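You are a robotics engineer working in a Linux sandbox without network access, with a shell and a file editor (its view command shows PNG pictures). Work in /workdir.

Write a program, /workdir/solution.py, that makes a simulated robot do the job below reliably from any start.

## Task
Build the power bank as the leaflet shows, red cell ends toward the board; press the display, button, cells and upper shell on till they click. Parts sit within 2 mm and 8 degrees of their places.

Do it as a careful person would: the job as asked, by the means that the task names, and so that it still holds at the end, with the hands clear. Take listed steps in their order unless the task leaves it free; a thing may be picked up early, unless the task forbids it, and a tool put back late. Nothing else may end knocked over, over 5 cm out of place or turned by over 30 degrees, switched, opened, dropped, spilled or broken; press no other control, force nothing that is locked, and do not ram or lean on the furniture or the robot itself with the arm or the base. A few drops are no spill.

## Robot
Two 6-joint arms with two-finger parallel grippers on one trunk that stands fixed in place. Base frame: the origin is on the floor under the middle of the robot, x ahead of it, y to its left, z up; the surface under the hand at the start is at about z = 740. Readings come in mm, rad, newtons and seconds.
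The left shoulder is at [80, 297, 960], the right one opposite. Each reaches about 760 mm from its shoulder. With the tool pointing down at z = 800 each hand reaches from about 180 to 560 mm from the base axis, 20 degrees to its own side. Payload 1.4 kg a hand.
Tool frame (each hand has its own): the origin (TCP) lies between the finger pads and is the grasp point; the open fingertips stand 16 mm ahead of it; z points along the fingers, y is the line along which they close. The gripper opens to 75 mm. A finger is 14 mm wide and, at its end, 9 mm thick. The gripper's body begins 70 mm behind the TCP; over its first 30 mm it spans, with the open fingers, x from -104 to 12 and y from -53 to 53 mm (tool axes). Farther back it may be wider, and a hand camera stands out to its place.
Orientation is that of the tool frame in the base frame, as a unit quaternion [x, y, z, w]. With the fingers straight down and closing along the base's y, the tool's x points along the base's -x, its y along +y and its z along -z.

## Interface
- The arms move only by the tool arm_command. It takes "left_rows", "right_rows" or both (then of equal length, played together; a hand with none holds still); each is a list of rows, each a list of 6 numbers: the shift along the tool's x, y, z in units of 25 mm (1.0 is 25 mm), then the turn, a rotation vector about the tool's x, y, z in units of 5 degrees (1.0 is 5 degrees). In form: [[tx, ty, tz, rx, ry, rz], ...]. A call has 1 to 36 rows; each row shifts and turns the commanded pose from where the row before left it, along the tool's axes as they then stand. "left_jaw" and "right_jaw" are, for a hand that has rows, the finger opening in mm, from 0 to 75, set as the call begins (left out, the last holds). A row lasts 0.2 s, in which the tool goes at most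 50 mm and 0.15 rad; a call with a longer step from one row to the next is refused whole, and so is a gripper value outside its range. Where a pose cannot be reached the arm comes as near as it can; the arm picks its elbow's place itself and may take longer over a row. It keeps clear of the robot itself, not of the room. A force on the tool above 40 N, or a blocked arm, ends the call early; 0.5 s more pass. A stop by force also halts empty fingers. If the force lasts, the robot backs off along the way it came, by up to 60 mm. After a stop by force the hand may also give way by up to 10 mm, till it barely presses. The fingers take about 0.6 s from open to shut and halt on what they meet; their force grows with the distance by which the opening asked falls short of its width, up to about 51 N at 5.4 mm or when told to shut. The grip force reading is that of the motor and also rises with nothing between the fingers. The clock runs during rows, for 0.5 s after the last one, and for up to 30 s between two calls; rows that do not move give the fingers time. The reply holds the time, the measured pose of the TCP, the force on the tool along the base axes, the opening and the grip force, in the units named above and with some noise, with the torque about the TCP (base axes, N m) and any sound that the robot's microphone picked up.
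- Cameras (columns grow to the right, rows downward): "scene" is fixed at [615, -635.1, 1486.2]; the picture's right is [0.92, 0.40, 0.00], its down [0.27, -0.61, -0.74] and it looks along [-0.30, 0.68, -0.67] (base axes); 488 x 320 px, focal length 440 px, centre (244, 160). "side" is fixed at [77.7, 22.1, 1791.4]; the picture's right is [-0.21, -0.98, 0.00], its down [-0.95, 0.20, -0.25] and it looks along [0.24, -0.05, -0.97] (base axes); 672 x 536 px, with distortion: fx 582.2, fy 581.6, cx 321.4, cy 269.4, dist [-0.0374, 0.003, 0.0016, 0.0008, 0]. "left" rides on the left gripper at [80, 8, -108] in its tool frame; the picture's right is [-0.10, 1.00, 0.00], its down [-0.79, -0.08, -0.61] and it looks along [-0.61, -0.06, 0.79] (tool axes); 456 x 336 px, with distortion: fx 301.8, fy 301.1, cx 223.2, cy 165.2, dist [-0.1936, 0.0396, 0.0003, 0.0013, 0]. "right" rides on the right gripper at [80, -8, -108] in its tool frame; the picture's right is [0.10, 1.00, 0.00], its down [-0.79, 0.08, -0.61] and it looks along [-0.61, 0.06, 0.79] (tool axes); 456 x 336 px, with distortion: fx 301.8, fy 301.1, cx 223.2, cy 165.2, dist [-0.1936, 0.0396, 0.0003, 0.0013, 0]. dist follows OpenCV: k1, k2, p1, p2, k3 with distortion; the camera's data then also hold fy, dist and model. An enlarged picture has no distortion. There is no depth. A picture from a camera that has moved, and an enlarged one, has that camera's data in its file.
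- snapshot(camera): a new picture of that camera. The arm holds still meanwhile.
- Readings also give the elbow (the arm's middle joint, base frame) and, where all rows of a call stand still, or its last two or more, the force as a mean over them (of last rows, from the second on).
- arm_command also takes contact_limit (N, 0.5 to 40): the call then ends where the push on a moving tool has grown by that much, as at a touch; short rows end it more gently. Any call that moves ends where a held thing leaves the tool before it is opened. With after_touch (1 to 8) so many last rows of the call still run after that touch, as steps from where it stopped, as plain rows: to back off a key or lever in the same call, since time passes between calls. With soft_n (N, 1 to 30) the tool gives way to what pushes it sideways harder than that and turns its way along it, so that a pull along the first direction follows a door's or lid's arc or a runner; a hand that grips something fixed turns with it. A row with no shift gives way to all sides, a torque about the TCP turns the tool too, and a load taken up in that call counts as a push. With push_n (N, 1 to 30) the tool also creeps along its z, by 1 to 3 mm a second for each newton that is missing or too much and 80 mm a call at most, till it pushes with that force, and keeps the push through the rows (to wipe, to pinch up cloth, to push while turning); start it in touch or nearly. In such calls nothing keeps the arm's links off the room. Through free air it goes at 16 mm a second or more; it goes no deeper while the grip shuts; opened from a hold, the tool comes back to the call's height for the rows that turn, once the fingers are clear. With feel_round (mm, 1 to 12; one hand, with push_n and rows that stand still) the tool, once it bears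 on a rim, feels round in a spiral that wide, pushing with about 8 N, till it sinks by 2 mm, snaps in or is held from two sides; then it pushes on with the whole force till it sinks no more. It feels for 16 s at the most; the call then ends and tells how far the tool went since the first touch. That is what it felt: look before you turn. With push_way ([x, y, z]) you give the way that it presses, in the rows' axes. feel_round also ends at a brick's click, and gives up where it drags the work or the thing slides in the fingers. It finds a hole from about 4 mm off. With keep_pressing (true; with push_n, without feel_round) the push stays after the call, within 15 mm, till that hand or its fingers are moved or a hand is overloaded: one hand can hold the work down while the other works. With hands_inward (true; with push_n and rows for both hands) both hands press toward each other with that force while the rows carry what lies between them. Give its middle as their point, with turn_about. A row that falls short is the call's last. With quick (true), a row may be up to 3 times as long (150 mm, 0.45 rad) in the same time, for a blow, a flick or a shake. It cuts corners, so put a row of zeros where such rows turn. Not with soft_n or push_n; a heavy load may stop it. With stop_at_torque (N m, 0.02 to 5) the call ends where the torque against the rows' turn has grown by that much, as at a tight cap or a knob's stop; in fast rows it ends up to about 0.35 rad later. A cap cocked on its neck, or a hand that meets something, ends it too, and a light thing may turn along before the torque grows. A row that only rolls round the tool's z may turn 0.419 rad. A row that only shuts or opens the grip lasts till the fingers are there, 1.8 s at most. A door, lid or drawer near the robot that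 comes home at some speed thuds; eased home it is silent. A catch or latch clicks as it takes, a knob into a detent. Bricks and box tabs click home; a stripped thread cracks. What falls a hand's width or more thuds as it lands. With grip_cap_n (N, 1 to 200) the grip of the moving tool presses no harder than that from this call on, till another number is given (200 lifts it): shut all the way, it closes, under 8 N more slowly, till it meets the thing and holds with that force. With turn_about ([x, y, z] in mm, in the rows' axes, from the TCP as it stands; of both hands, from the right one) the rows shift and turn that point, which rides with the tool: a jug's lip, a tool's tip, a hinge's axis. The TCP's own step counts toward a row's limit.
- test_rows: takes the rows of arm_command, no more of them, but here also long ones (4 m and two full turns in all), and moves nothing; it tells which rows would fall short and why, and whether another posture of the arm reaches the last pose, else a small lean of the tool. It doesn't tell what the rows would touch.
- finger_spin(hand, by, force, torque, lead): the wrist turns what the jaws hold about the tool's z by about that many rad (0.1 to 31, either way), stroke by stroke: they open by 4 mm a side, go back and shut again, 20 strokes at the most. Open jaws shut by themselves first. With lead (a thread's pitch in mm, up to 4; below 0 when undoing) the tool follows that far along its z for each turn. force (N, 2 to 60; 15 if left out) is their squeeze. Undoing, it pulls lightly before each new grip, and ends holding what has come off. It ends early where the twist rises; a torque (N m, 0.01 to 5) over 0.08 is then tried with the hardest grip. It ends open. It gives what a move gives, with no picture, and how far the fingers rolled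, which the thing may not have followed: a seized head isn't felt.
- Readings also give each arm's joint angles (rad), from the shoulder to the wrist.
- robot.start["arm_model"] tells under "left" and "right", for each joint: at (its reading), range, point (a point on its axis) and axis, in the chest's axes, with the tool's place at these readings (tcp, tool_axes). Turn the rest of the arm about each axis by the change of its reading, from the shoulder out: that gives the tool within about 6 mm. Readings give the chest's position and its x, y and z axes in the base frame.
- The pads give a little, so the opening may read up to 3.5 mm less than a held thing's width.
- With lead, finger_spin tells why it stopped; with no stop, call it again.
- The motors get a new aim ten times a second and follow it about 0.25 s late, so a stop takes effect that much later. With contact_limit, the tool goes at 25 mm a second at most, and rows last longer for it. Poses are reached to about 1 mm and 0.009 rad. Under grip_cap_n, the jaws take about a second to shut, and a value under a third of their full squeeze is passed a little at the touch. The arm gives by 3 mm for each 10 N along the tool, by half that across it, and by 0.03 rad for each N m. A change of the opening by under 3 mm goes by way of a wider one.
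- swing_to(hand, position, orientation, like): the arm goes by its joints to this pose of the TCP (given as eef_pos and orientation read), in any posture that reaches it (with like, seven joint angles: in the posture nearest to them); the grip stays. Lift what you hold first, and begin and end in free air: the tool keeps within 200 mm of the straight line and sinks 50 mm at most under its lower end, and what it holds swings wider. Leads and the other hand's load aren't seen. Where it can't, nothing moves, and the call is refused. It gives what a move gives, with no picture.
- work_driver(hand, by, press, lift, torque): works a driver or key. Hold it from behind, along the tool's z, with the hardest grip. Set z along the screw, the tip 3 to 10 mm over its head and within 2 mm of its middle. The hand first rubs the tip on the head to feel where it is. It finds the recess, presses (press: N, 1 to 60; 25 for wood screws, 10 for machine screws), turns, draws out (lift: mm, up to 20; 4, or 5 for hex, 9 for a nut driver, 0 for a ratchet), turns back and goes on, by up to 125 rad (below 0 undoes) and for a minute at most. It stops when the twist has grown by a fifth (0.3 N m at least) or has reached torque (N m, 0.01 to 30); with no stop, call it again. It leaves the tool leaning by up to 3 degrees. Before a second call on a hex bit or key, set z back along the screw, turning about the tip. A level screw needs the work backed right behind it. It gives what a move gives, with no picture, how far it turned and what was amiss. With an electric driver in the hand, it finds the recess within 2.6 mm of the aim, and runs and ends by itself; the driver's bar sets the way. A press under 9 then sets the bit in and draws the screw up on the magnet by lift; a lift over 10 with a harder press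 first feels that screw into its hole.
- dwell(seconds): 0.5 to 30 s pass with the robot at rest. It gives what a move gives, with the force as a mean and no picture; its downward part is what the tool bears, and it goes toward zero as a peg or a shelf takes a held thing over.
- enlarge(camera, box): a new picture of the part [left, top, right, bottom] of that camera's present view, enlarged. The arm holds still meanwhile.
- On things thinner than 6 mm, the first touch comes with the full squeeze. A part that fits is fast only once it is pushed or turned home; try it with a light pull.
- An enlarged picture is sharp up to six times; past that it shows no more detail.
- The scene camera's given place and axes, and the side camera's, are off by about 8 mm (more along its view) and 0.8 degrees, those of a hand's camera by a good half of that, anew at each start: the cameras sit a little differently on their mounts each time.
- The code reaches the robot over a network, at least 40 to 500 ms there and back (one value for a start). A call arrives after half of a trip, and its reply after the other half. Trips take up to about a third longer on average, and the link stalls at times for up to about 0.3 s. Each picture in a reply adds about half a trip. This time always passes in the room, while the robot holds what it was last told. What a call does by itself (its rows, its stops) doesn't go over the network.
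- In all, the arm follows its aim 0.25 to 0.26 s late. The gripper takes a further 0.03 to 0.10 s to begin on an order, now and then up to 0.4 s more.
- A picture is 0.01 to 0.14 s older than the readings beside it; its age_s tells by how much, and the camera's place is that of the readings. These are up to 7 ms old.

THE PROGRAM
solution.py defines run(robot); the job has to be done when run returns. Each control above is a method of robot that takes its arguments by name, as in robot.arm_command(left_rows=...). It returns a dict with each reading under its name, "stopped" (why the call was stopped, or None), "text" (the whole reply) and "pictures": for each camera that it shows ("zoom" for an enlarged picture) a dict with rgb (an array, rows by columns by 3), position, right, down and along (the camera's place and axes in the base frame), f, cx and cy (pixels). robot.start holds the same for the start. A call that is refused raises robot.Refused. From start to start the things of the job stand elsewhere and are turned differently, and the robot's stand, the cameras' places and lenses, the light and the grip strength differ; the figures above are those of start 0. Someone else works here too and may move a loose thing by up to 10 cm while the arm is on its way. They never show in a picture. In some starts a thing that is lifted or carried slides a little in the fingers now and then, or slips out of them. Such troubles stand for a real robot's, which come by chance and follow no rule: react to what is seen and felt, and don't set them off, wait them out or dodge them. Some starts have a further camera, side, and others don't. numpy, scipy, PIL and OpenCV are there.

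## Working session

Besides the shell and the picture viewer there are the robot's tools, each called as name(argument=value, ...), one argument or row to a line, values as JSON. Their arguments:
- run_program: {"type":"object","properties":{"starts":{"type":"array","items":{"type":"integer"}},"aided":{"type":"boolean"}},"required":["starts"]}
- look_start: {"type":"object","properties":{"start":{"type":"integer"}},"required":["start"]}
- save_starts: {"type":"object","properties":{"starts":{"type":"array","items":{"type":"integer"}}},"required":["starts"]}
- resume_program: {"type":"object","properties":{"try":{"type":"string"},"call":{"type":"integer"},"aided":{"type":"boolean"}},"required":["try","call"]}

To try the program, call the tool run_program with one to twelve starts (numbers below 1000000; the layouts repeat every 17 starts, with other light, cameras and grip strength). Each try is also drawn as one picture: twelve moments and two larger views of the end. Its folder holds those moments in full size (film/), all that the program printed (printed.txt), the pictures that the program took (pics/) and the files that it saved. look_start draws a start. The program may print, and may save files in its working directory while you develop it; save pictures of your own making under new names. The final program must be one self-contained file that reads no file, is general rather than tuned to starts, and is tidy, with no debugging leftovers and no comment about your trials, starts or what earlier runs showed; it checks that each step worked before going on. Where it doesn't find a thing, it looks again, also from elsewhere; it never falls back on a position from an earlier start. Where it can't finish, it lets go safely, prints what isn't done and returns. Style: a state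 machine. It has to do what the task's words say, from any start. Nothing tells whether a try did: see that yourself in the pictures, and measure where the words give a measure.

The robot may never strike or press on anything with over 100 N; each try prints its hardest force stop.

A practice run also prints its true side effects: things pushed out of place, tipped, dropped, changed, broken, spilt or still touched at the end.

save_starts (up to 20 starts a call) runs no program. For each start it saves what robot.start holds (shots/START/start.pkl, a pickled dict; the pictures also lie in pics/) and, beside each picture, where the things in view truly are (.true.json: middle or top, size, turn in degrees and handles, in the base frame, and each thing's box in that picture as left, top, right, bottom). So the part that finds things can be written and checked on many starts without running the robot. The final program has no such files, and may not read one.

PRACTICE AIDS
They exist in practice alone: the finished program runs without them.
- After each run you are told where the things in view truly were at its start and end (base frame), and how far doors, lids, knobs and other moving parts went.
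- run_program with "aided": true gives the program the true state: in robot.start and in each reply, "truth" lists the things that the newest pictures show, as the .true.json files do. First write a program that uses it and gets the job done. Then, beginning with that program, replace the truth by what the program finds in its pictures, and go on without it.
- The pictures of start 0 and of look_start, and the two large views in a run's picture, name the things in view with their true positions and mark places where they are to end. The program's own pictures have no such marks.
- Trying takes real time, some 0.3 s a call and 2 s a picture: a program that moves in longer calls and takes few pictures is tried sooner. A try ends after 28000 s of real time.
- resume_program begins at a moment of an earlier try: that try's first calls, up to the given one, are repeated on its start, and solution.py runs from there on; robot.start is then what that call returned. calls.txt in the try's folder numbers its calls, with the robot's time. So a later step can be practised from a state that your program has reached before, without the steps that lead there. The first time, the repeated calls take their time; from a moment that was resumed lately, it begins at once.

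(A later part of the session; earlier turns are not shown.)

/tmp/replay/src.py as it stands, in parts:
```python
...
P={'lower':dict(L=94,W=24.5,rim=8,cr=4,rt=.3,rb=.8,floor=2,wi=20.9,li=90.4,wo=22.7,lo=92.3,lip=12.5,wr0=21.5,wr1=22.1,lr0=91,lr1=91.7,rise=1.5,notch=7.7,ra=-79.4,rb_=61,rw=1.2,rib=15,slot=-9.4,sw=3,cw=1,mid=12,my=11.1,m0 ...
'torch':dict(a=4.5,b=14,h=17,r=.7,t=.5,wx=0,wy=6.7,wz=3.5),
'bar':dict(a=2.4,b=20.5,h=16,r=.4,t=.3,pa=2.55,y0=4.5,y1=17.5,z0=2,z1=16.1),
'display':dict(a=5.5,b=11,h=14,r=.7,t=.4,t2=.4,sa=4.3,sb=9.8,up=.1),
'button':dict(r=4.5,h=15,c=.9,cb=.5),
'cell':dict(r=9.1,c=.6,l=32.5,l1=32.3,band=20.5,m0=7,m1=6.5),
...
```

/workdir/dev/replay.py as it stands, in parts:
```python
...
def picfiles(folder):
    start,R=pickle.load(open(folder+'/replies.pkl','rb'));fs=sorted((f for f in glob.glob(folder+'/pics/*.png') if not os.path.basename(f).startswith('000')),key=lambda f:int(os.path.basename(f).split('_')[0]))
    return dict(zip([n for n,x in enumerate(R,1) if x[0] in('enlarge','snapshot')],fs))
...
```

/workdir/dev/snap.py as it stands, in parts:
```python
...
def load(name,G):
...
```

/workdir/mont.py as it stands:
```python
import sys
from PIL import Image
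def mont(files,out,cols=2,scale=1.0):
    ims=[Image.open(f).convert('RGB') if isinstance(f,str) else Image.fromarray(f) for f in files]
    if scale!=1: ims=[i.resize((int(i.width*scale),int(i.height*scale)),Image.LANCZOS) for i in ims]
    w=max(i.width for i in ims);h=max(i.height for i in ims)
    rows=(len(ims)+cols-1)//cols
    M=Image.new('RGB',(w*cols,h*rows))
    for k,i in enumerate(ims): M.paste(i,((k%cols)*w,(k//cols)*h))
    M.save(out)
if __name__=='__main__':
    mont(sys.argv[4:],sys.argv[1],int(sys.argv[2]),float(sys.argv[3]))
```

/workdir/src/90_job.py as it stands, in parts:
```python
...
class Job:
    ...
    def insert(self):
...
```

run_program(
  starts=[217,203,204,205,206,207,208,209,210,211,212,213],
)

```text
start 217: the program ran to its end; ended at 1527 s after 682 calls; force stops 0; side effects: none; picture: runs/036_start217/film.png
truly, at the start (base frame, mm): white lower shell middle [328.0, -134.0, 747.0], turned -136.0 degrees; black contact bar middle [263.0, -94.0, 748.0], turned 160.0 degrees; yellow torch module middle [478.0, -199.0, 751.0], turned 49.0 degrees; green charger board middle [225.0, -345.0, 744.0], turned -104.0 degrees; blue charge display middle [450.0, -160.0, 750.0], turned -73.0 degrees; red button cap middle [589.0, -104.0, 751.0], turned 24.0 degrees; purple cell middle [508.0, -27.0, 751.0], turned 172.0 degrees; purple cell middle [202.0, -213.0, 749.0], turned -127.0 degrees; purple cell middle [383.0, 34.0, 749.0], turned 139.0 degrees; purple cell middle [288.0, -220.0, 749.0], turned 44.0 degrees; grey upper shell middle [581.0, 121.0, 748.0], turned 14.0 degrees; leaflet middle [593.0, -398.0, 873.0], turned -150.0 degrees
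truly, at the end (base frame, mm): white lower shell middle [318.0, -108.0, 747.0], turned -167.0 degrees; black contact bar middle [327.0, -106.0, 750.0], turned -166.0 degrees; yellow torch module middle [400.0, -88.0, 751.0], turned -167.0 degrees; green charger board middle [243.0, -126.0, 749.0], turned -167.0 degrees; blue charge display middle [249.0, -117.0, 754.0], turned -166.0 degrees; red button cap middle [253.0, -137.0, 757.0], turned 39.0 degrees; purple cell middle [364.0, -108.0, 752.0], turned -167.0 degrees; purple cell middle [296.0, -125.0, 752.0], turned -166.0 degrees; purple cell middle [359.0, -87.0, 752.0], turned -166.0 degrees; purple cell middle [289.0, -103.0, 752.0], turned -167.0 degrees; grey upper shell middle [318.0, -108.0, 755.0], turned -166.0 degrees
Interrupted: the cell slipped out
The power bank is built.

start 203: the program ran to its end; ended at 1382 s after 647 calls; force stops 0; side effects: none; picture: runs/036_start203/film.png
truly, at the start (base frame, mm): white lower shell middle [275.0, -23.0, 747.0], turned -101.0 degrees; black contact bar middle [421.0, -160.0, 742.0], turned 79.0 degrees; yellow torch module middle [203.0, 141.0, 748.0], turned 102.0 degrees; green charger board middle [533.0, 82.0, 744.0], turned -164.0 degrees; blue charge display middle [494.0, 185.0, 749.0], turned -108.0 degrees; red button cap middle [249.0, 158.0, 748.0], turned -49.0 degrees; purple cell middle [462.0, 87.0, 752.0], turned 79.0 degrees; purple cell middle [305.0, -156.0, 749.0], turned -165.0 degrees; purple cell middle [273.0, 145.0, 749.0], turned 107.0 degrees; purple cell middle [484.0, -199.0, 749.0], turned 2.0 degrees; grey upper shell middle [300.0, 327.0, 748.0], turned 44.0 degrees; red banana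 plug middle [380.0, -328.0, 745.0], turned -90.0 degrees; red test lead middle [270.0, -360.0, 743.0]; red banana plug middle [380.0, -392.0, 745.0], turned -90.0 degrees; leaflet middle [682.0, 43.0, 873.0], turned -91.0 degrees
truly, at the end (base frame, mm): white lower shell middle [276.0, -22.0, 747.0], turned -102.0 degrees; yellow torch module middle [293.0, 62.0, 751.0], turned -102.0 degrees; green charger board middle [260.0, -97.0, 749.0], turned -102.0 degrees; blue charge display middle [254.0, -89.0, 754.0], turned -102.0 degrees; red button cap middle [274.0, -93.0, 757.0], turned 33.0 degrees; purple cell middle [260.0, -46.0, 752.0], turned -102.0 degrees; purple cell middle [274.0, 24.0, 752.0], turned -101.0 degrees; purple cell middle [296.0, 20.0, 752.0], turned -102.0 degrees; purple cell middle [281.0, -51.0, 752.0], turned -101.0 degrees; grey upper shell middle [276.0, -22.0, 755.0], turned -102.0 degrees; red banana plug middle [380.0, -328.0, 745.0], turned -90.0 degrees; red test lead middle [270.0, -360.0, 743.0]; red banana plug middle [380.0, -392.0, 745.0], turned -90.0 degrees
The power bank is built.

start 204: the program ran to its end; ended at 1838 s after 788 calls; force stops 0; side effects: none; picture: runs/036_start204/film.png
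truly, at the start (base frame, mm): white lower shell middle [291.0, -83.0, 747.0], turned -114.0 degrees; black contact bar middle [553.0, 36.0, 744.0], turned 0.0 degrees; yellow torch module middle [435.0, 43.0, 751.0], turned 63.0 degrees; green charger board middle [380.0, 233.0, 746.0], turned -154.0 degrees; blue charge display middle [491.0, -74.0, 750.0], turned 47.0 degrees; red button cap middle [223.0, 167.0, 748.0], turned -58.0 degrees; purple cell middle [290.0, 221.0, 749.0], turned 165.0 degrees; purple cell middle [381.0, 158.0, 751.0], turned -175.0 degrees; purple cell middle [511.0, 203.0, 752.0], turned -150.0 degrees; purple cell middle [272.0, 325.0, 749.0], turned -97.0 degrees; grey upper shell middle [329.0, 409.0, 748.0], turned -6.0 degrees; red test lead middle [320.0, -360.0, 743.0]; red banana plug middle [429.0, -328.0, 745.0], turned -90.0 degrees; red banana plug middle [429.0, -392.0, 745.0], turned -90.0 degrees
truly, at the end (base frame, mm): white lower shell middle [285.0, -76.0, 747.0], turned -114.0 degrees; black contact bar middle [289.0, -67.0, 750.0], turned -113.0 degrees; yellow torch module middle [319.0, 3.0, 751.0], turned -114.0 degrees; green charger board middle [254.0, -145.0, 749.0], turned -114.0 degrees; blue charge display middle [251.0, -136.0, 754.0], turned -114.0 degrees; red button cap middle [269.0, -144.0, 757.0], turned -140.0 degrees; purple cell middle [284.0, -104.0, 752.0], turned -114.0 degrees; purple cell middle [313.0, -39.0, 752.0], turned -114.0 degrees; purple cell middle [264.0, -95.0, 752.0], turned -114.0 degrees; purple cell middle [293.0, -30.0, 752.0], turned -114.0 degrees; grey upper shell middle [285.0, -76.0, 755.0], turned -113.0 degrees; red test lead middle [320.0, -360.0, 743.0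]; red banana plug middle [429.0, -328.0, 745.0], turned -90.0 degrees; red banana plug middle [429.0, -392.0, 745.0], turned -90.0 degrees
The power bank is built.

start 205: the program ran to its end; ended at 2170 s after 863 calls; force stops 0; side effects: none; picture: runs/036_start205/film.png
truly, at the start (base frame, mm): white lower shell middle [349.0, -147.0, 747.0], turned -82.0 degrees; black contact bar middle [502.0, 121.0, 751.0], turned -130.0 degrees; yellow torch module middle [544.0, 15.0, 751.0], turned -92.0 degrees; green charger board middle [604.0, -37.0, 746.0], turned -24.0 degrees; blue charge display middle [598.0, 15.0, 749.0], turned 51.0 degrees; red button cap middle [548.0, 122.0, 751.0], turned -168.0 degrees; purple cell middle [369.0, 188.0, 749.0], turned -71.0 degrees; purple cell middle [382.0, 56.0, 749.0], turned -103.0 degrees; purple cell middle [422.0, 193.0, 749.0], turned -91.0 degrees; purple cell middle [313.0, 126.0, 749.0], turned -104.0 degrees; grey upper shell middle [417.0, 357.0, 748.0], turned 21.0 degrees; red test lead middle [370.0, -410.0, 743.0]
truly, at the end (base frame, mm): white lower shell middle [353.0, -148.0, 747.0], turned -81.0 degrees; black contact bar middle [352.0, -138.0, 750.0], turned 99.0 degrees; yellow torch module middle [340.0, -63.0, 751.0], turned -81.0 degrees; green charger board middle [364.0, -224.0, 749.0], turned -81.0 degrees; blue charge display middle [356.0, -218.0, 754.0], turned 99.0 degrees; red button cap middle [376.0, -215.0, 757.0], turned 23.0 degrees; purple cell middle [368.0, -172.0, 752.0], turned -81.0 degrees; purple cell middle [357.0, -101.0, 752.0], turned -81.0 degrees; purple cell middle [346.0, -176.0, 752.0], turned -81.0 degrees; purple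 cell middle [335.0, -105.0, 752.0], turned -81.0 degrees; grey upper shell middle [353.0, -148.0, 755.0], turned -81.0 degrees; red test lead middle [370.0, -410.0, 743.0]
The power bank is built.

start 206: the program ran to its end; ended at 1293 s after 626 calls; force stops 0; side effects: none; picture: runs/036_start206/film.png
truly, at the start (base frame, mm): white lower shell middle [315.0, 25.0, 747.0], turned -90.0 degrees; black contact bar middle [371.0, -212.0, 748.0], turned -145.0 degrees; yellow torch module middle [345.0, -143.0, 748.0], turned 169.0 degrees; green charger board middle [487.0, -149.0, 747.0], turned 101.0 degrees; blue charge display middle [509.0, 67.0, 750.0], turned -28.0 degrees; red button cap middle [574.0, -143.0, 748.0], turned 50.0 degrees; purple cell middle [388.0, 109.0, 752.0], turned 2.0 degrees; purple cell middle [486.0, -68.0, 752.0], turned -109.0 degrees; purple cell middle [361.0, -18.0, 749.0], turned -110.0 degrees; purple cell middle [264.0, -138.0, 749.0], turned -56.0 degrees; grey upper shell middle [284.0, 285.0, 748.0], turned -68.0 degrees; black banana plug middle [430.0, -508.0, 745.0], turned -90.0 degrees; red banana plug middle [429.0, -442.0, 745.0], turned -90.0 degrees; red test lead middle [320.0, -410.0, 743.0]; red banana plug middle [429.0, -378.0, 745.0], turned -90.0 degrees; wiring chart middle [774.0, -610.0, 873.0], turned -90.0 degrees
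truly, at the end (base frame, mm): white lower shell middle [306.0, 27.0, 747.0], turned -91.0 degrees; black contact bar middle [306.0, 37.0, 750.0], turned -90.0 degrees; yellow torch module middle [307.0, 113.0, 751.0], turned -91.0 degrees; green charger board middle [305.0, -49.0, 749.0], turned -91.0 degrees; blue charge display middle [298.0, -42.0, 754.0], turned -90.0 degrees; red button cap middle [318.0, -42.0, 757.0], turned -42.0 degrees; purple cell middle [296.0, 73.0, 752.0], turned -91.0 degrees; purple cell middle [295.0, 1.0, 752.0], turned -91.0 degrees; purple cell middle [318.0, 73.0, 752.0], turned -91.0 degrees; purple cell middle [317.0, 1.0, 752.0], turned -90.0 degrees; grey upper shell middle [306.0, 27.0, 755.0], turned -91.0 degrees; red test lead middle [320.0, -410.0, 743.0]; red banana plug middle [429.0, -378.0, 745.0], turned -90.0 degrees
The power bank is built.

start 207: the program ran to its end; ended at 1336 s after 628 calls; force stops 0; side effects: none; picture: runs/036_start207/film.png
truly, at the start (base frame, mm): white lower shell middle [306.0, 31.0, 747.0], turned 90.0 degrees; black contact bar middle [277.0, -243.0, 748.0], turned -81.0 degrees; yellow torch module middle [456.0, -238.0, 748.0], turned -101.0 degrees; green charger board middle [243.0, 76.0, 744.0], turned -87.0 degrees; blue charge display middle [273.0, -109.0, 747.0], turned -74.0 degrees; red button cap middle [391.0, -38.0, 751.0], turned -22.0 degrees; purple cell middle [247.0, 182.0, 749.0], turned 37.0 degrees; purple cell middle [447.0, 66.0, 752.0], turned -70.0 degrees; purple cell middle [465.0, -42.0, 752.0], turned 19.0 degrees; purple cell middle [536.0, 234.0, 752.0], turned 93.0 degrees; grey upper shell middle [331.0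, 304.0, 748.0], turned 93.0 degrees; red banana plug middle [429.0, -378.0, 745.0], turned -90.0 degrees; red test lead middle [320.0, -410.0, 743.0]; red banana plug middle [429.0, -442.0, 745.0], turned -90.0 degrees; leaflet middle [706.0, 80.0, 873.0], turned -86.0 degrees
truly, at the end (base frame, mm): white lower shell middle [311.0, 31.0, 747.0], turned 89.0 degrees; black contact bar middle [311.0, 22.0, 750.0], turned -91.0 degrees; yellow torch module middle [311.0, -54.0, 751.0], turned 89.0 degrees; green charger board middle [312.0, 107.0, 749.0], turned 89.0 degrees; blue charge display middle [319.0, 100.0, 754.0], turned -90.0 degrees; red button cap middle [299.0, 100.0, 757.0], turned 129.0 degrees; purple cell middle [301.0, 58.0, 752.0], turned 89.0 degrees; purple cell middle [323.0, 58.0, 752.0], turned 89.0 degrees; purple cell middle [300.0, -14.0, 752.0], turned 89.0 degrees; purple cell middle [322.0, -14.0, 752.0], turned 89.0 degrees; grey upper shell middle [311.0, 31.0, 755.0], turned 89.0 degrees; red test lead middle [320.0, -410.0, 743.0]; red banana plug middle [429.0, -378.0, 745.0], turned -90.0 degrees
Interrupted: the left arm was stopped: stopped in row 11 (left hand): the held thing left the tool; the commanded pose is now the measured one
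The power bank is built.

start 208: the program ran to its end; ended at 2138 s after 930 calls; force stops 0; side effects: none; picture: runs/036_start208/film.png
truly, at the start (base frame, mm): white lower shell middle [429.0, 41.0, 747.0], turned -131.0 degrees; black contact bar middle [477.0, -11.0, 751.0], turned 106.0 degrees; yellow torch module middle [300.0, -179.0, 748.0], turned 48.0 degrees; green charger board middle [458.0, -85.0, 747.0], turned -76.0 degrees; blue charge display middle [649.0, -68.0, 747.0], turned 169.0 degrees; red button cap middle [360.0, -63.0, 748.0], turned 35.0 degrees; purple cell middle [503.0, 203.0, 749.0], turned 100.0 degrees; purple cell middle [700.0, 50.0, 752.0], turned 51.0 degrees; purple cell middle [588.0, -96.0, 752.0], turned -108.0 degrees; purple cell middle [273.0, -24.0, 749.0], turned 87.0 degrees; grey upper shell middle [657.0, 209.0, 748.0], turned 147.0 degrees; red banana plug middle [213.0, -324.0, 745.0], turned -135.0 degrees; red test lead middle [113.0, -269.0, 743.0]; red banana plug middle [168.0, -369.0, 745.0], turned -135.0 degrees; black banana plug middle [121.0, -415.0, 745.0], turned -135.0 degrees
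truly, at the end (base frame, mm): white lower shell middle [441.0, 50.0, 747.0], turned -132.0 degrees; black contact bar middle [447.0, 57.0, 750.0], turned 48.0 degrees; yellow torch module middle [499.0, 113.0, 751.0], turned -132.0 degrees; green charger board middle [389.0, -6.0, 749.0], turned -132.0 degrees; blue charge display middle [388.0, 4.0, 754.0], turned -132.0 degrees; red button cap middle [403.0, -10.0, 757.0], turned -87.0 degrees; purple cell middle [479.0, 76.0, 752.0], turned -132.0 degrees; purple cell middle [431.0, 23.0, 752.0], turned -132.0 degrees; purple cell middle [415.0, 38.0, 752.0], turned -132.0 degrees; purple cell middle [463.0, 91.0, 752.0], turned -133.0 degrees; grey upper shell middle [441.0, 50.0, 755.0], turned -132.0 degrees; red banana plug middle [213.0, -324.0, 745.0], turned -135.0 degrees; red banana plug middle [168.0, -369.0, 745.0], turned -135.0 degrees
Interrupted: the right arm was stopped: stopped in row 9 (right hand): the held thing left the tool; the commanded pose is now the measured one
Interrupted: the left arm was stopped: stopped in row 11 (left hand): the held thing left the tool; the commanded pose is now the measured one
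The power bank is built.

start 209: the program ran to its end; ended at 1540 s after 713 calls; force stops 0; side effects: none; picture: runs/036_start209/film.png
truly, at the start (base frame, mm): white lower shell middle [339.0, 1.0, 747.0], turned 75.0 degrees; black contact bar middle [260.0, -150.0, 748.0], turned -30.0 degrees; yellow torch module middle [539.0, -29.0, 751.0], turned -134.0 degrees; green charger board middle [388.0, -184.0, 751.0], turned -36.0 degrees; blue charge display middle [650.0, 51.0, 750.0], turned 99.0 degrees; red button cap middle [280.0, -266.0, 748.0], turned -46.0 degrees; purple cell middle [478.0, -177.0, 752.0], turned -71.0 degrees; purple cell middle [412.0, 132.0, 749.0], turned 76.0 degrees; purple cell middle [492.0, -110.0, 752.0], turned -47.0 degrees; purple cell middle [491.0, -306.0, 749.0], turned 137.0 degrees; grey upper shell middle [565.0, 208.0, 748.0], turned 45.0 degrees; red banana plug middle [213.0, -324.0, 745.0], turned -135.0 degrees; red test lead middle [113.0, -269.0, 743.0]; red banana plug middle [168.0, -369.0, 745.0], turned -135.0 degrees; leaflet middle [754.0, -164.0, 873.0], turned -145.0 degrees
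truly, at the end (base frame, mm): white lower shell middle [351.0, 0.0, 747.0], turned 74.0 degrees; black contact bar middle [348.0, -9.0, 750.0], turned -106.0 degrees; yellow torch module middle [328.0, -82.0, 751.0], turned 74.0 degrees; green charger board middle [372.0, 73.0, 749.0], turned 74.0 degrees; blue charge display middle [377.0, 64.0, 754.0], turned 74.0 degrees; red button cap middle [357.0, 69.0, 757.0], turned 64.0 degrees; purple cell middle [328.0, -40.0, 752.0], turned 74.0 degrees; purple cell middle [349.0, -46.0, 752.0], turned 74.0 degrees; purple cell middle [369.0, 23.0, 752.0], turned 74.0 degrees; purple cell middle [347.0, 29.0, 752.0], turned 74.0 degrees; grey upper shell middle [351.0, 0.0, 755.0], turned 74.0 degrees; red banana plug middle [213.0, -324.0, 745.0], turned -135.0 degrees; red banana plug middle [168.0, -369.0, 745.0], turned -135.0 degrees
The power bank is built.

start 210: the program ran to its end; ended at 1761 s after 871 calls; force stops 0; side effects: none; picture: runs/036_start210/film.png
truly, at the start (base frame, mm): white lower shell middle [436.0, 67.0, 747.0], turned 90.0 degrees; black contact bar middle [701.0, 23.0, 750.0], turned -71.0 degrees; yellow torch module middle [703.0, 143.0, 748.0], turned -48.0 degrees; green charger board middle [524.0, -189.0, 744.0], turned 149.0 degrees; blue charge display middle [498.0, -98.0, 747.0], turned 129.0 degrees; red button cap middle [604.0, 210.0, 751.0], turned 13.0 degrees; purple cell middle [478.0, 252.0, 749.0], turned -17.0 degrees; purple cell middle [638.0, -42.0, 752.0], turned -57.0 degrees; purple cell middle [670.0, 230.0, 752.0], turned -51.0 degrees; purple cell middle [522.0, 68.0, 751.0], turned 47.0 degrees; grey upper shell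 middle [513.0, 384.0, 748.0], turned 34.0 degrees; red test lead middle [470.0, -360.0, 743.0]; red banana plug middle [580.0, -392.0, 745.0], turned -90.0 degrees; black banana plug middle [580.0, -458.0, 745.0], turned -90.0 degrees; red banana plug middle [580.0, -328.0, 745.0], turned -90.0 degrees
truly, at the end (base frame, mm): white lower shell middle [451.0, 69.0, 747.0], turned 88.0 degrees; black contact bar middle [451.0, 59.0, 750.0], turned 88.0 degrees; yellow torch module middle [448.0, -17.0, 751.0], turned 88.0 degrees; green charger board middle [454.0, 145.0, 749.0], turned 88.0 degrees; blue charge display middle [460.0, 137.0, 754.0], turned 88.0 degrees; red button cap middle [440.0, 138.0, 757.0], turned 101.0 degrees; purple cell middle [461.0, 23.0, 752.0], turned 88.0 degrees; purple cell middle [463.0, 95.0, 752.0], turned 88.0 degrees; purple cell middle [440.0, 95.0, 752.0], turned 88.0 degrees; purple cell middle [438.0, 24.0, 752.0], turned 88.0 degrees; grey upper shell middle [451.0, 69.0, 755.0], turned 88.0 degrees
The power bank is built.

start 211: the program ran to its end; ended at 2897 s after 1359 calls; force stops 0; side effects: none; picture: runs/036_start211/film.png
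truly, at the start (base frame, mm): white lower shell middle [465.0, 50.0, 747.0], turned 136.0 degrees; black contact bar middle [347.0, -94.0, 748.0], turned -102.0 degrees; yellow torch module middle [321.0, -12.0, 748.0], turned 81.0 degrees; green charger board middle [383.0, 15.0, 744.0], turned -40.0 degrees; blue charge display middle [383.0, -263.0, 750.0], turned 126.0 degrees; red button cap middle [349.0, -393.0, 748.0], turned -60.0 degrees; purple cell middle [566.0, 40.0, 751.0], turned 119.0 degrees; purple cell middle [285.0, -176.0, 749.0], turned -12.0 degrees; purple cell middle [500.0, -141.0, 752.0], turned -65.0 degrees; purple cell middle [698.0, 142.0, 749.0], turned -49.0 degrees; grey upper shell middle [555.0, 165.0, 748.0], turned 43.0 degrees; red banana plug middle [213.0, -394.0, 745.0], turned -135.0 degrees; red test lead middle [113.0, -340.0, 743.0]
truly, at the end (base frame, mm): white lower shell middle [484.0, 66.0, 747.0], turned 136.0 degrees; black contact bar middle [490.0, 60.0, 750.0], turned -45.0 degrees; yellow torch module middle [545.0, 6.0, 751.0], turned 136.0 degrees; green charger board middle [430.0, 119.0, 749.0], turned 136.0 degrees; blue charge display middle [440.0, 119.0, 754.0], turned -44.0 degrees; red button cap middle [426.0, 105.0, 757.0], turned 66.0 degrees; purple cell middle [524.0, 42.0, 752.0], turned 136.0 degrees; purple cell middle [472.0, 92.0, 752.0], turned 136.0 degrees; purple cell middle [508.0, 26.0, 752.0], turned 136.0 degrees; purple cell middle [457.0, 77.0, 752.0], turned 136.0 degrees; grey upper shell middle [484.0, 66.0, 755.0], turned 136.0 degrees; red banana plug middle [213.0, -394.0, 745.0], turned -135.0 degrees
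The power bank is built.

start 212: the program ran to its end; ended at 1869 s after 878 calls; force stops 0; side effects: none; picture: runs/036_start212/film.png
truly, at the start (base frame, mm): white lower shell middle [281.0, 8.0, 747.0], turned 138.0 degrees; black contact bar middle [430.0, 59.0, 751.0], turned -163.0 degrees; yellow torch module middle [487.0, 1.0, 751.0], turned -129.0 degrees; green charger board middle [275.0, -132.0, 744.0], turned 92.0 degrees; blue charge display middle [549.0, -37.0, 749.0], turned 136.0 degrees; red button cap middle [548.0, 22.0, 744.0], turned 92.0 degrees; purple cell middle [328.0, 174.0, 749.0], turned 116.0 degrees; purple cell middle [224.0, 181.0, 749.0], turned 68.0 degrees; purple cell middle [528.0, 177.0, 752.0], turned 120.0 degrees; purple cell middle [457.0, 354.0, 749.0], turned 80.0 degrees; grey upper shell middle [322.0, 347.0, 748.0], turned 146.0 degrees; red test lead middle [320.0, -410.0, 743.0]; red banana plug middle [429.0, -378.0, 745.0], turned -90.0 degrees; red banana plug middle [429.0, -442.0, 745.0], turned -90.0 degrees; leaflet middle [710.0, 65.0, 873.0], turned -96.0 degrees
truly, at the end (base frame, mm): white lower shell middle [371.0, -278.0, 747.0], turned -145.0 degrees; black contact bar middle [379.0, -273.0, 750.0], turned -145.0 degrees; yellow torch module middle [441.0, -230.0, 751.0], turned -146.0 degrees; green charger board middle [309.0, -322.0, 749.0], turned -145.0 degrees; blue charge display middle [311.0, -312.0, 754.0], turned 34.0 degrees; red button cap middle [322.0, -329.0, 757.0], turned -67.0 degrees; purple cell middle [402.0, -244.0, 752.0], turned -146.0 degrees; purple cell middle [355.0, -303.0, 752.0], turned -145.0 degrees; purple cell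 middle [343.0, -284.0, 752.0], turned -145.0 degrees; purple cell middle [414.0, -262.0, 752.0], turned -145.0 degrees; grey upper shell middle [371.0, -278.0, 755.0], turned -146.0 degrees; red test lead middle [320.0, -410.0, 743.0]; red banana plug middle [429.0, -378.0, 745.0], turned -90.0 degrees
The power bank is built.

start 213: the program ran to its end; ended at 1716 s after 759 calls; force stops 0; side effects: none; picture: runs/036_start213/film.png
truly, at the start (base frame, mm): white lower shell middle [300.0, 45.0, 747.0], turned 121.0 degrees; black contact bar middle [503.0, -287.0, 748.0], turned -159.0 degrees; yellow torch module middle [498.0, 103.0, 751.0], turned -91.0 degrees; green charger board middle [446.0, -47.0, 747.0], turned -14.0 degrees; blue charge display middle [511.0, 207.0, 750.0], turned -73.0 degrees; red button cap middle [425.0, -312.0, 748.0], turned -39.0 degrees; purple cell middle [449.0, -118.0, 752.0], turned 21.0 degrees; purple cell middle [483.0, 49.0, 752.0], turned 68.0 degrees; purple cell middle [239.0, 251.0, 749.0], turned -140.0 degrees; purple cell middle [472.0, 144.0, 752.0], turned 32.0 degrees; grey upper shell middle [337.0, 312.0, 748.0], turned -89.0 degrees; red test lead middle [320.0, -410.0, 743.0]; red banana plug middle [430.0, -378.0, 745.0], turned -90.0 degrees; red banana plug middle [430.0, -442.0, 745.0], turned -90.0 degrees; black banana plug middle [430.0, -508.0, 745.0], turned -90.0 degrees
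truly, at the end (base frame, mm): white lower shell middle [343.0, 63.0, 747.0], turned 75.0 degrees; black contact bar middle [341.0, 54.0, 750.0], turned -104.0 degrees; yellow torch module middle [322.0, -19.0, 751.0], turned 75.0 degrees; green charger board middle [362.0, 138.0, 749.0], turned 75.0 degrees; blue charge display middle [367.0, 129.0, 754.0], turned -105.0 degrees; red button cap middle [348.0, 134.0, 757.0], turned 30.0 degrees; purple cell middle [342.0, 17.0, 752.0], turned 75.0 degrees; purple cell middle [360.0, 86.0, 752.0], turned 75.0 degrees; purple cell middle [339.0, 92.0, 752.0], turned 75.0 degrees; purple cell middle [321.0, 23.0, 752.0], turned 75.0 degrees; grey upper shell middle [343.0, 63.0, 755.0], turned 75.0 degrees; red test lead middle [320.0, -410.0, 743.0]; red banana plug middle [430.0, -378.0, 745.0], turned -90.0 degrees
The power bank is built.
```

```bash
cd /workdir; cp -r src /tmp/src036; cp -r src dev/src036; for s in 211 208 210 212 205; do python3 dev/s.py "036_start$s" | cut -c1-260; done; ls runs/036_start211 | grep -v jpg
```

```text
== 036_start211 The power bank is built.
101 torc L11 7: a2 g(1,-1,1) a8 D-0(-3.6,-0.2) c-0 I=0.27 
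144 cont L2 5: a2 g(0,-0,1) a3 D-1(-0.7,-1.3) c-1 I=0.33 
180 boar R0~ 6: ?boa 
190 boar R1~ 6: ?boa 
227 boar L0~ 6: a1 g(2,1,0) aside 
254 boar L1 2: a2 g(-0,-1,-0) a4 D0(-0.8,0.0) c1 I=0.82 
290 disp R1~ 6: a2 g(-0,-0,0) aside 
321 disp L1 2: a2 g(1,-1,-0) a3 D1(-0.6,-0.5) ! P-1 I=2.01 
358 butt R6~ 6: a3 g(2,1,-0) aside 
391 butt L1 2: a1 g(-1,0,0) a3 D-0(1.2,0.0) ! P-1 I=0.68 
428 cell L5 9: a2 g(-1,-1,-0) aside 
460 cell L5 7: a2 g(-0,-2,3) a9 D0(-0.2,-1.1) c0 I=0.74 a3 ! F-0 I=0.58 
517 cell R1~ 11: a2 g(2,1,0) aside 
549 cell L5 7: a2 g(2,2,-1) aside 
582 cell L5 7: a2 g(-1,0,2) aside 
608 cell L5 7: a2 g(2,1,2) aside 
638 cell L5 7: a1 g(-0,-2,0) aside 
664 cell L5 7: a1 g(-1,-1,2) aside 
693 cell L5 7: a1 g(-1,-2,1) aside 
722 cell L5 7: a4 g(-0,-0,-0) aside 
753 cell L5 7: a1 g(0,1,1) aside 
783 cell L5 7: a2 g(3,3,0) aside 
814 cell L5 7: a4 g(0,-1,0) aside 
850 cell L5 7: a2 g(0,0,2) aside 
879 cell L5 7: a1 g(1,1,2) aside 
907 cell L5 7: a2 g(1,0,1) aside 
936 cell L5 7: a3 g(-1,-2,2) aside 
971 cell L5 7: a5 g(1,0,-0) a5 D0(-1.9,0.3) c0 I=0.95 a3 ! F-1 I=0.31 
1024 cell R8~ 8: a2 g(-2,1,-1) aside 
1060 cell L1 4: a1 g(1,-1,2) a2 D-2(0.7,-0.7) c-1 I=1.04 a1 ! F0 I=0.72 
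1102 cell Lr~ 13: a2 g(3,0,1) aside 
1129 cell L1 3: a1 g(0,-4,1) a4 D-0(-1.3,-1.9) c0 I=0.69 a4 ! F-1 I=0.90 
1181 uppe L4~ 9: a4 g(-1,0,-0) aside 
1215 uppe L3 5: a1 g(-1,-2,0) a4 D3(-2.4,-1.3) P4 ?low ?low a2 D2(-2.7,-1.7) P1 c4 I=7.13 
1322 uppe L3 5: a2 g(2,-3,2) a2 ! D-0(-1.0,-0.5) P-0 I=3.35
== 036_start208 (left hand): the held thing left the tool; the commanded pose is now the measured one | The power bank is built.
102 torc R0~ 7: a2 g(-0,1,-1) aside 
134 torc L6 3: a2 g(-0,-2,0) a6 D-2(-0.9,1.2) c-1 I=0.71 
177 cont R5~ 7: a2 g(-0,0,1) aside 
212 cont L6 2: a2 g(-2,1,0) a4 D0(0.5,-0.2) c0 I=0.50 
248 boar R1 2: ?boa 
275 boar R1 2: a2 g(0,0,1) a5 D0(-2.5,0.0) c0 I=1.08 
315 disp Rr~ 16: a1 g(1,2,0) ?dis ?dis aside 
345 disp R0 2: a1 g(1,1,1) a3 D-1(-0.1,0.3) ! P-1 I=0.69 
376 butt R1 2: a2 g(1,2,5) a3 D6(-1.6,-0.5) P7 a2 D6(-1.1,-0.6) P6 a2 D6(-2.2,-0.3) P8 a2 D0(-0.5,2.2) P2 c1 I=0.67 a3 ! F0 I=0.25 
469 cell L1 2: a2 g(-0,1,1) a1 D-0(-0.5,0.6) c-0 I=1.37 a1 ! F-1 I=1.31 
512 cell L0 3: a1 g(-2,-2,1) a3 D-1(-1.5,1.2) c-3 I=0.61 a2 ! F0 I=0.27 
555 cell R61~ 8: a2 g(-1,3,3) <stopped in row 9 (right hand): the held thing left the tool;> 
584 cell R11~ 7: a4 g(-4,-2,2) aside 
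619 cell L1 2: a2 g(-2,-1,3) a3 D-1(1.0,1.8) c-0 I=0.88 a5 ! F-0 I=0.53 
670 cell Lr~ 58: a1 g(2,1,-1) aside 
700 cell L0 2: a2 g(-1,-0,1) aside 
729 cell L0 2: a1 g(-1,2,2) <stopped in row 11 (left hand): the held thing left the tool;> 
749 cell Lr~ 15: a2 g(-1,0,2) aside 
779 cell L0 2: a3 g(0,-2,1) aside 
818 cell L0 2: a2 g(-1,2,0) a2 D1(0.5,1.4) c1 I=0.83 a2 ! F-0 I=0.97 
862 uppe L13~ 8: a1 g(1,1,1) aside 
890 uppe L0 2: a1 g(0,1,1) a5 ! D3(0.3,0.2) P3 I=0.94
== 036_start210 The power bank is built.
111 torc Lr~ 30: a2 g(1,-1,2) aside 
145 torc R6 3: a3 g(-0,1,-0) a4 D1(0.4,-1.4) c1 I=0.58 
186 cont Rr~ 33: a2 g(1,0,-1) ?con ?con ?con ?con aside 
219 cont L7 4: a2 g(1,0,2) a2 D-1(-0.4,1.3) c-1 I=0.85 
251 boar R3~ 11: ?boa 
270 boar R1~ 10: a2 g(-1,-0,-0) aside 
300 boar L5~ 6: a2 g(-1,-0,1) aside 
331 boar L1 2: a1 g(-2,1,0) a5 D1(0.7,-0.2) c1 I=0.28 
365 disp R6~ 6: a2 g(1,-0,2) aside 
394 disp L7 2: a2 g(1,-0,2) a2 D-0(-1.2,-0.2) P-0 c0 I=0.66 a1 ! F-0 I=0.17 
452 butt L50~ 7: a2 g(-1,0,-0) aside 
477 butt L0 2: a1 g(2,-0,1) a6 D0(0.7,-1.4) ! P-1 I=0.15 
514 cell L6~ 9: a2 g(2,-1,0) aside 
540 cell L3 5: a1 g(-1,-1,0) a3 D0(-0.4,0.1) c0 I=0.83 a2 ! F-1 I=1.20 
580 cell L98~ 10: a2 g(-1,-0,1) aside 
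606 cell L3 5: a1 g(1,0,1) a4 D0(-1.9,-1.5) c0 I=0.89 a4 ! F-0 I=0.36 
651 cell R61~ 11: a1 g(-1,-2,1) aside 
685 cell L0 4: a1 g(-1,-0,2) a3 D0(0.2,0.3) c0 I=0.51 a2 ! F-1 I=0.82 
728 cell Lr~ 15: a3 g(-2,0,2) aside 
759 cell L1 2: a2 g(-0,-2,-0) a2 D0(-0.4,-0.6) c1 I=0.83 a2 ! F-1 I=0.48 
805 uppe L4~ 8: a2 g(1,-1,3) aside 
836 uppe L1 4: a2 g(0,1,1) a2 ! D0(0.2,0.4) P0 I=0.90
== 036_start212 The power bank is built.
?con ?but 
139 lowe R47~ 8: a1 g(-0,2,-0) aside 
166 torc R11~ 6: a1 g(2,1,-0) aside 
190 torc R1 2: a2 g(1,-3,1) a3 D1(0.8,0.1) c1 I=0.68 
222 cont L64~ 10: 
229 cont R9 5: a1 g(-1,-0,1) a4 D1(0.3,-0.8) c1 I=0.84 
263 boar R0~ 6: a2 g(-1,-1,-0) aside 
294 boar R1 2: a1 g(1,-0,0) a3 D1(-0.5,1.6) c1 I=1.08 
324 disp L67~ 9: a2 g(-3,3,4) aside 
356 disp R1 2: a2 g(1,-0,0) a4 D-1(0.2,2.8) ! P-2 I=0.87 
394 butt Rr~ 17: a2 g(1,1,2) aside 
425 butt R46~ 10: a2 g(1,2,-1) aside 
459 butt R1 2: a2 g(3,0,-1) a2 D-1(0.7,0.9) ! P-2 I=0.65 
489 cell L1~ 6: a2 g(-1,-0,0) aside 
522 cell R1 2: a3 g(-2,-1,2) a4 D1(-1.9,1.5) c1 I=1.61 a2 ! F0 I=1.21 
571 cell L4~ 6: a1 g(-0,1,-0) aside 
601 cell R1 2: a3 g(2,1,1) a3 D-0(-1.5,0.3) c-0 I=1.51 a3 ! F0 I=1.97 
650 cell L5~ 6: a1 g(2,-2,1) aside 
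679 cell R1 2: a2 g(-1,-2,1) a3 D0(0.1,1.3) c1 I=1.97 a2 ! F-1 I=0.69 
725 cell L58~ 8: a2 g(-0,1,-1) aside 
756 cell R1 2: a2 g(1,-0,-1) a4 D-0(0.3,1.9) c-0 I=1.09 a2 ! F0 I=0.57 
810 uppe L53~ 6: a2 g(-4,2,-2) aside 
836 uppe R1 2: a2 g(-2,2,2) a3 D0(0.5,0.2) ! P-1 I=0.97
== 036_start205 The power bank is built.
101 torc L17~ 7: a2 g(-5,-2,3) aside 
135 torc R1 2: a3 g(2,-1,0) a3 D1(-1.1,1.1) c1 I=0.80 
178 cont L2~ 6: a4 g(-0,2,1) aside 
215 cont R1 2: a2 g(-1,0,1) a4 D1(-0.1,1.5) c1 I=0.71 
253 boar Rr~ 15: a1 g(-2,1,2) ?boa ?boa ?boa aside 
282 boar R0 2: a4 g(1,-2,-0) a2 D-0(0.3,2.5) c0 I=1.02 
317 disp L19~ 9: a3 g(0,2,0) aside 
352 disp R1 2: a1 g(1,1,1) a4 D-0(-0.8,3.3) ! P-1 I=0.73 
389 butt L8~ 6: a5 g(1,-1,0) aside 
428 butt R1 2: a1 g(0,-1,0) a6 D-0(1.2,1.9) ! P-1 I=0.96 
467 cell L2 5: a1 g(-1,0,1) a4 D1(0.4,1.4) c1 I=0.44 a2 ! F-0 I=1.21 
513 cell R3 5: a2 g(0,1,2) aside 
541 cell R1 2: a2 g(0,1,0) a3 D-1(-0.5,0.6) c-1 I=1.74 a5 ! F0 I=1.70 
588 cell L0~ 6: a3 g(1,-1,1) aside 
620 cell R1 2: a2 g(2,0,-0) a4 D-1(-0.3,1.0) c1 I=2.50 a2 ! F-0 I=0.86 
668 cell L0~ 6: a2 g(2,-0,0) aside 
698 cell R1 2: a1 g(-1,1,1) a2 D0(1.5,-0.5) c0 I=2.09 a4 F-6 I=5.34 a2 F-6 I=8.18 a1 PUSH(-22,-3,-2) I=2.38 a2 ! F-1 I=1.31 
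791 uppe L50~ 7: a3 g(-1,0,1) aside 
822 uppe R1 2: a1 g(1,-0,0) a5 D1(-1.1,2.0) ! P-1 I=1.18
calls.txt
film
film.png
log.pkl
notes.txt
pics
printed.txt
replies.pkl
solution.py
```

```bash
cd /workdir; awk '$1>=428 && $1<=1000' runs/036_start211/notes.txt | grep "in hand\|at grip\|width\|MOVE" | cut -c1-120 | head -90; awk '$1>=1215' runs/036_start211/notes.txt | grep -v "see " | cut -c1-150 | head -60
```

```text
428 MOVE cell left 5 True 9.29
440 at grip [-0.9 -0.9 -0.3 | -0.0 -0.3 -0.1]
441 width 17.10
444 in hand [-1.8, -0.0, 3.0] [0.2, 0.1, 0.2] 4
448 in hand [-1.8, -0.0, 2.9] [0.3, 0.1, 0.2] 4
460 MOVE cell left 5 True 6.94
472 at grip [-0.2 -1.6 2.7 | 0.3 -0.2 -0.2]
473 width 17.50
476 in hand [-1.8, -0.0, -2.6] [0.2, 0.2, 0.1] 7.62
482 in hand [-1.9, -0.0, -2.6] [0.2, 0.2, 0.2] 7.62
484 in hand [-1.9, -0.0, -2.6] [0.2, 0.3, 0.2] 7.59
486 in hand [-1.9, -0.1, -2.6] [0.2, 0.3, 0.2] 7.58
488 in hand [-1.9, -0.1, -2.6] [0.2, 0.3, 0.1] 7.57
490 in hand [-1.9, -0.1, -2.6] [0.2, 0.3, 0.1] 7.57
492 in hand [-1.9, -0.1, -2.6] [0.2, 0.3, 0.1] 7.57
494 in hand [-1.9, -0.1, -2.6] [0.2, 0.3, 0.1] 7.56
496 in hand [-1.9, -0.1, -2.6] [0.2, 0.3, 0.1] 7.55
498 in hand [-1.9, -0.1, -2.6] [0.2, 0.3, 0.1] 7.55
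517 MOVE cell right 1 False 10.94
532 at grip [1.6 1.3 0.2 | -0.1 -0.0 -0.1]
533 width 17.30
536 in hand [0.7, 0.0, 0.5] [0.0, -0.3, 0.1] 
540 in hand [0.8, 0.0, 0.7] [0.1, -0.5, 0.1] 
549 MOVE cell left 5 True 6.94
563 at grip [2.2 1.5 -0.8 | 0.3 0.3 0.2]
564 width 17.10
566 in hand [2.2, -0.0, -0.7] [0.1, -0.4, 0.1] 14.11
570 in hand [2.2, -0.1, -0.6] [0.1, -0.4, 0.1] 14.09
582 MOVE cell left 5 True 6.94
594 at grip [-1.1 0.2 2.1 | -0.0 -0.0 -0.3]
595 width 17.70
597 in hand [-1.2, -0.0, -2.1] [-0.1, -0.1, -0.0] 15.76
601 in hand [-1.2, -0.1, -2.1] [-0.0, -0.0, 0.0] 15.74
608 MOVE cell left 5 True 6.94
620 at grip [1.8 0.9 1.8 | 0.1 0.0 -0.1]
621 width 17.40
624 in hand [0.6, -0.0, -2.3] [-0.1, 0.0, -0.0] 15.88
628 in hand [0.7, -0.0, -2.2] [-0.2, 0.0, -0.0] 15.84
638 MOVE cell left 5 True 6.94
648 at grip [-0.0 -1.6 0.1 | 0.0 -0.1 0.0]
649 width 17.80
651 in hand [0.2, -0.0, -1.0] [-0.2, -0.2, -0.0] 14.67
655 in hand [0.1, -0.1, -1.0] [-0.1, -0.1, 0.0] 14.69
664 MOVE cell left 5 True 6.94
674 at grip [-0.7 -1.4 1.9 | -0.0 -0.1 -0.1]
675 width 17.20
678 in hand [-3.1, -0.0, -1.0] [-0.1, 0.3, 0.0] 14.54
682 in hand [-3.2, -0.0, -1.0] [-0.0, 0.3, 0.0] 14.56
693 MOVE cell left 5 True 6.94
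705 at grip [-0.9 -1.6 0.6 | -0.1 0.0 -0.1]
706 width 17.30
708 in hand [-1.3, -0.0, -0.7] [-0.1, -0.2, 0.0] 14.27
712 in hand [-1.3, -0.0, -0.7] [-0.0, -0.1, 0.0] 14.27
722 MOVE cell left 5 True 6.94
738 at grip [-0.2 -0.4 -0.2 | 0.2 -0.0 -0.1]
739 width 17.30
741 in hand [0.1, -0.0, -0.1] [-0.0, 0.0, 0.0] 13.66
745 in hand [0.2, -0.0, -0.1] [-0.0, 0.0, 0.0] 13.67
753 MOVE cell left 5 True 6.94
763 at grip [0.3 0.7 0.8 | -0.2 0.0 -0.2]
764 width 17.60
766 in hand [0.1, -0.0, -1.0] [-0.0, -0.1, 0.0] 14.60
770 in hand [0.2, -0.0, -0.9] [0.0, -0.0, 0.0] 14.55
783 MOVE cell left 5 True 6.94
795 at grip [3.0 3.1 0.5 | -0.4 0.6 0.3]
796 width 17.90
798 in hand [2.4, -0.0, -1.6] [-0.3, -0.5, -0.1] 15.36
802 in hand [2.4, -0.1, -1.7] [-0.3, -0.5, -0.1] 15.39
814 MOVE cell left 5 True 6.94
830 at grip [0.1 -0.7 0.4 | -0.2 -0.0 0.2]
831 width 17.70
833 in hand [-0.7, -0.0, -0.5] [-0.0, -0.1, 0.0] 14.12
837 in hand [-0.7, -0.0, -0.5] [-0.0, -0.0, 0.0] 14.12
850 MOVE cell left 5 True 6.94
862 at grip [0.1 0.5 2.1 | -0.1 0.2 0.1]
863 width 17.70
865 in hand [-0.7, -0.0, -2.1] [0.0, -0.3, 0.0] 15.73
869 in hand [-0.7, -0.0, -2.0] [0.1, -0.2, 0.1] 15.67
879 MOVE cell left 5 True 6.94
889 at grip [0.8 0.7 2.4 | 0.0 -0.3 -0.3]
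890 width 17.40
892 in hand [-0.1, -0.0, -2.2] [-0.1, 0.3, -0.0] 15.87
896 in hand [-0.0, -0.0, -2.2] [-0.1, 0.4, -0.0] 15.85
907 MOVE cell left 5 True 6.94
919 at grip [1.2 0.3 1.2 | 0.2 -0.4 -0.1]
920 width 17.50
922 in hand [0.4, -0.0, -2.2] [0.0, 0.5, 0.0] 15.79
926 in hand [0.4, -0.0, -2.2] [0.0, 0.5, 0.1] 15.80
936 MOVE cell left 5 True 6.94
951 at grip [-0.6 -1.9 2.0 | 0.3 -0.4 -0.2]
1215   rec upper shell False 1.01 0.97 181 0.50 [320.8, -14.9, 748.4] [-0.0, -0.0, -1.0]
1215 set aside True [-1.3 -1.7 0.1 | -0.0 -0.1 -0.1]
1215 MOVE upper shell left 3 True 4.56
1219   rec upper shell False 1.01 0.97 147 0.61 [319.1, -16.3, 748.7] [-0.0, -0.0, -1.0]
1221 align 0 1.38 [-1.8 -0.9 -2.7 | -0.4 -0.3 0.2]
1224 at grip [-0.8 -1.7 0.4 | -0.2 -0.2 0.1]
1225 width 48.30
1228 in hand [-0.7, 0.0, -1.1] [-0.0, 0.6, -0.1] 0.00
1234 in hand [-0.5, 0.0, -1.2] [0.0, 0.6, -0.1] 0.00
1234 align 0 3.88 [2.4 -1.7 0.6 | 0.3 0.7 -0.7]
1236 in hand [-0.4, 0.0, -1.2] [0.0, 0.6, -0.1] 0.00
1236 align 1 0.46 [-0.4 0.1 0.1 | 0.0 0.0 -0.0]
1238 in hand [-0.4, 0.0, -1.2] [0.1, 0.6, -0.1] 0.00
1238 align 0 1.31 [-0.7 0.4 1.9 | -0.1 -0.0 0.1]
1240 in hand [-0.4, 0.0, -1.2] [0.1, 0.6, -0.1] 0.00
1240 align 1 0.97 [-0.0 0.6 -0.4 | 0.1 0.1 -0.2]
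1243 down 3.21 [-2.4 -1.3 3.2 | 0.0 0.4 0.2] 5.50 False
1252 pressed [-5.0 -1.6 3.5 | 0.0 1.0 0.1] False
1255 in hand [-0.4, 0.0, -1.2] [0.1, 0.9, -0.1] 0.00
1255 UNSEEN lower shell 0.01 1 [0.3 -0.0 -0.1 | -0.0 -0.0 -0.0]
1256 in hand [-0.5, 0.0, -1.1] [0.2, 1.0, -0.1] 0.00
1260 UNSEEN lower shell 0.08 5 [0.3 -2.2 -0.8 | -0.1 0.0 -0.3]
1262   rec lower shell False 0.26 0.00 0 0.29 [948.0, 136.6, 752.4] [-0.0, -0.0, -1.0]
1262   rec lower shell* False 0.54 0.00 0 0.13 [902.9, 183.2, 752.3] [-0.0, -0.0, -1.0]
1263   rec lower shell False 0.30 0.00 0 0.20 [932.3, 163.6, 752.3] [-0.0, -0.0, -1.0]
1263   rec lower shell* False 0.69 0.00 0 0.14 [788.7, 190.8, 752.2] [-0.0, -0.0, -1.0]
1271   rec lower shell False -1.00 0.00 0 0.00 [0.0, 0.0, 12.2] [-0.0, -0.0, -1.0]
1272   rec lower shell False 0.28 0.00 0 0.10 [836.5, -479.9, 752.3] [-0.0, -0.0, -1.0]
1272   rec lower shell* False 0.07 0.57 5 0.30 [653.4, -370.6, 752.5] [-0.0, -0.0, -1.0]
1280   rec lower shell False 0.32 0.00 0 0.29 [1058.9, 13.4, 752.3] [-0.0, -0.0, -1.0]
1280   rec lower shell* False 0.22 0.00 0 0.38 [1137.2, -17.8, 752.3] [-0.0, -0.0, -1.0]
1281   rec lower shell True 0.92 0.88 124 0.99 [484.3, 67.4, 750.1] [-0.0, -0.0, -1.0]
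1288   rec lower shell True 0.92 0.83 237 1.00 [483.6, 67.5, 751.8] [-0.0, -0.0, -1.0]
1289 in hand [-0.5, 0.0, -1.2] [0.2, 1.1, -0.1] 0.00
1298 in hand [-0.5, 0.0, -1.2] [0.2, 1.2, -0.1] 0.00
1298 align 0 2.16 [2.0 0.7 0.7 | 0.2 0.6 0.0]
1300 in hand [-0.5, 0.0, -1.2] [0.2, 1.3, -0.1] 0.00
1300 align 0 0.50 [1.0 -0.1 2.6 | -0.0 0.3 0.0]
1304 down 2.24 [-2.7 -1.7 2.3 | -0.2 0.5 0.1] 3.40 False
1316 pressed [-6.4 -2.6 1.1 | -0.3 1.0 0.1] False
1317 caught? True [-6.0 -2.6 1.3 | -0.3 -1.9 0.1] 4.41
1322 INSPECT upper shell 7.13 [-1.9 -1.8 2.0 | 0.7 -1.2 0.0] False
1322 MOVE upper shell left 3 True 4.55
1326   rec upper shell True 0.80 0.99 140 0.70 [486.9, 65.6, 757.3] [-0.0, -0.0, -1.0]
1328 align 0 1.45 [0.6 1.3 -1.1 | 0.1 -0.4 -0.0]
1330 align 1 1.10 [-0.1 -1.0 0.8 | 0.1 0.1 -0.1]
1333 at grip [1.9 -3.4 2.5 | 0.2 0.4 0.1]
1334 width 48.30
1336 in hand [2.1, 0.1, -3.0] [-0.3, -0.2, -0.3] 0.00
1342 in hand [2.6, 0.1, -2.9] [-0.4, -0.1, -0.3] 0.00
1342 align 0 2.20 [2.1 -0.7 0.4 | -0.1 0.2 0.1]
1344 in hand [2.8, 0.1, -2.9] [-0.4, -0.1, -0.2] 0.00
1344 align 0 0.66 [-0.1 -0.3 0.1 | 0.1 0.2 0.1]
1350 REPLY None ['heard: snap']
1350 down -0.09 [-1.0 -0.5 -0.1 | -0.1 -0.0 0.0] 2.50 True
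1351 pressed [-1.0 -0.5 -0.1 | -0.1 -0.0 0.0] True
1356 INSPECT upper shell 3.35 [-0.9 -1.2 0.6 | -0.4 -0.3 -0.0] True
1359 left offsets [1.0, -3.0, 18.0, 34.0, 16.0, 30.0] sag [4.4, -19.0, 31.1, -10.8] stand [13.9, 2.7, -0.4]
1359 right offsets [-9.0, 4.0, 6.0, -5.0, -12.0, -7.0] sag [8.8, -4.1, 10.7, 1.4] stand [2.7, -0.9, 3.4]
1359 real time 3544.42
```

```bash
cd /workdir; rm -f tmp/*; grep -n "in hand" runs/036_start206/notes.txt | head -0; python3 dev/s.py 036_start206 | cut -c1-150; python3 - <<'E'
import sys,pickle,glob;sys.path.insert(0,'/workdir');sys.path.insert(0,'/workdir/dev')
from replay import picfiles
from mont import mont
fs=[]
for r in ('036_start206','036_start209'):
    d='/workdir/runs/'+r;L=pickle.load(open(d+'/log.pkl','rb'));P=picfiles(d)
    for kind in('display','contact bar'):
        c=sorted([e for e in L if e['kind']==kind and e['ok'] and not (e['things'][e['me']] and e['things'][e['me']][2]=='arm')],key=lambda e:-e['f']/abs((e['T'][:3,3]-e['eye'][:3,3])@e['eye'][:3,2]))
        fs+=[P[e['call']] for e in c[:2]]
mont(fs,'tmp/a.png',4,1)
E
```

```text
== 036_start206 The power bank is built.
118 torc R9 6: a3 g(1,1,0) a4 D0(-2.3,2.1) c0 I=0.27 
159 cont R1 2: a1 g(1,0,1) a2 D0(-1.0,-0.2) c0 I=0.56 
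188 boar R1 3: a2 g(-1,2,1) a3 D0(-0.0,-0.5) c0 I=0.85 
223 disp L8 6: a4 g(2,1,1) a2 D0(-1.3,0.5) P2 c1 I=1.14 a2 ! F-0 I=0.83 
279 butt R48~ 7: a4 g(0,3,1) aside 
315 butt R1 2: a2 g(-2,-1,0) a4 D0(-0.1,0.8) ! P-1 I=0.54 
350 cell L0 2: a2 g(-0,-2,0) a4 D-1(-0.1,0.6) c-1 I=1.15 a2 ! F-0 I=1.02 
397 cell L0 3: a2 g(-2,2,-0) a4 D0(-0.9,-0.4) c0 I=1.03 a4 ! F-1 I=3.03 
444 cell R3 5: a1 g(-1,1,1) a3 D0(0.8,-1.2) c5 a2 D1(0.4,0.8) c3 a3 D0(-1.3,2.4) c1 I=1.02 a1 ! F-1 I=0.69 
509 cell R8~ 6: a2 g(-1,4,-0) aside 
538 cell R1 2: a1 g(0,1,-1) a2 D0(0.9,0.1) c0 I=2.12 a1 ! F0 I=1.07 
583 uppe L0 2: a2 g(0,0,1) a6 D0(0.5,0.4) ! P-1 I=0.59
```

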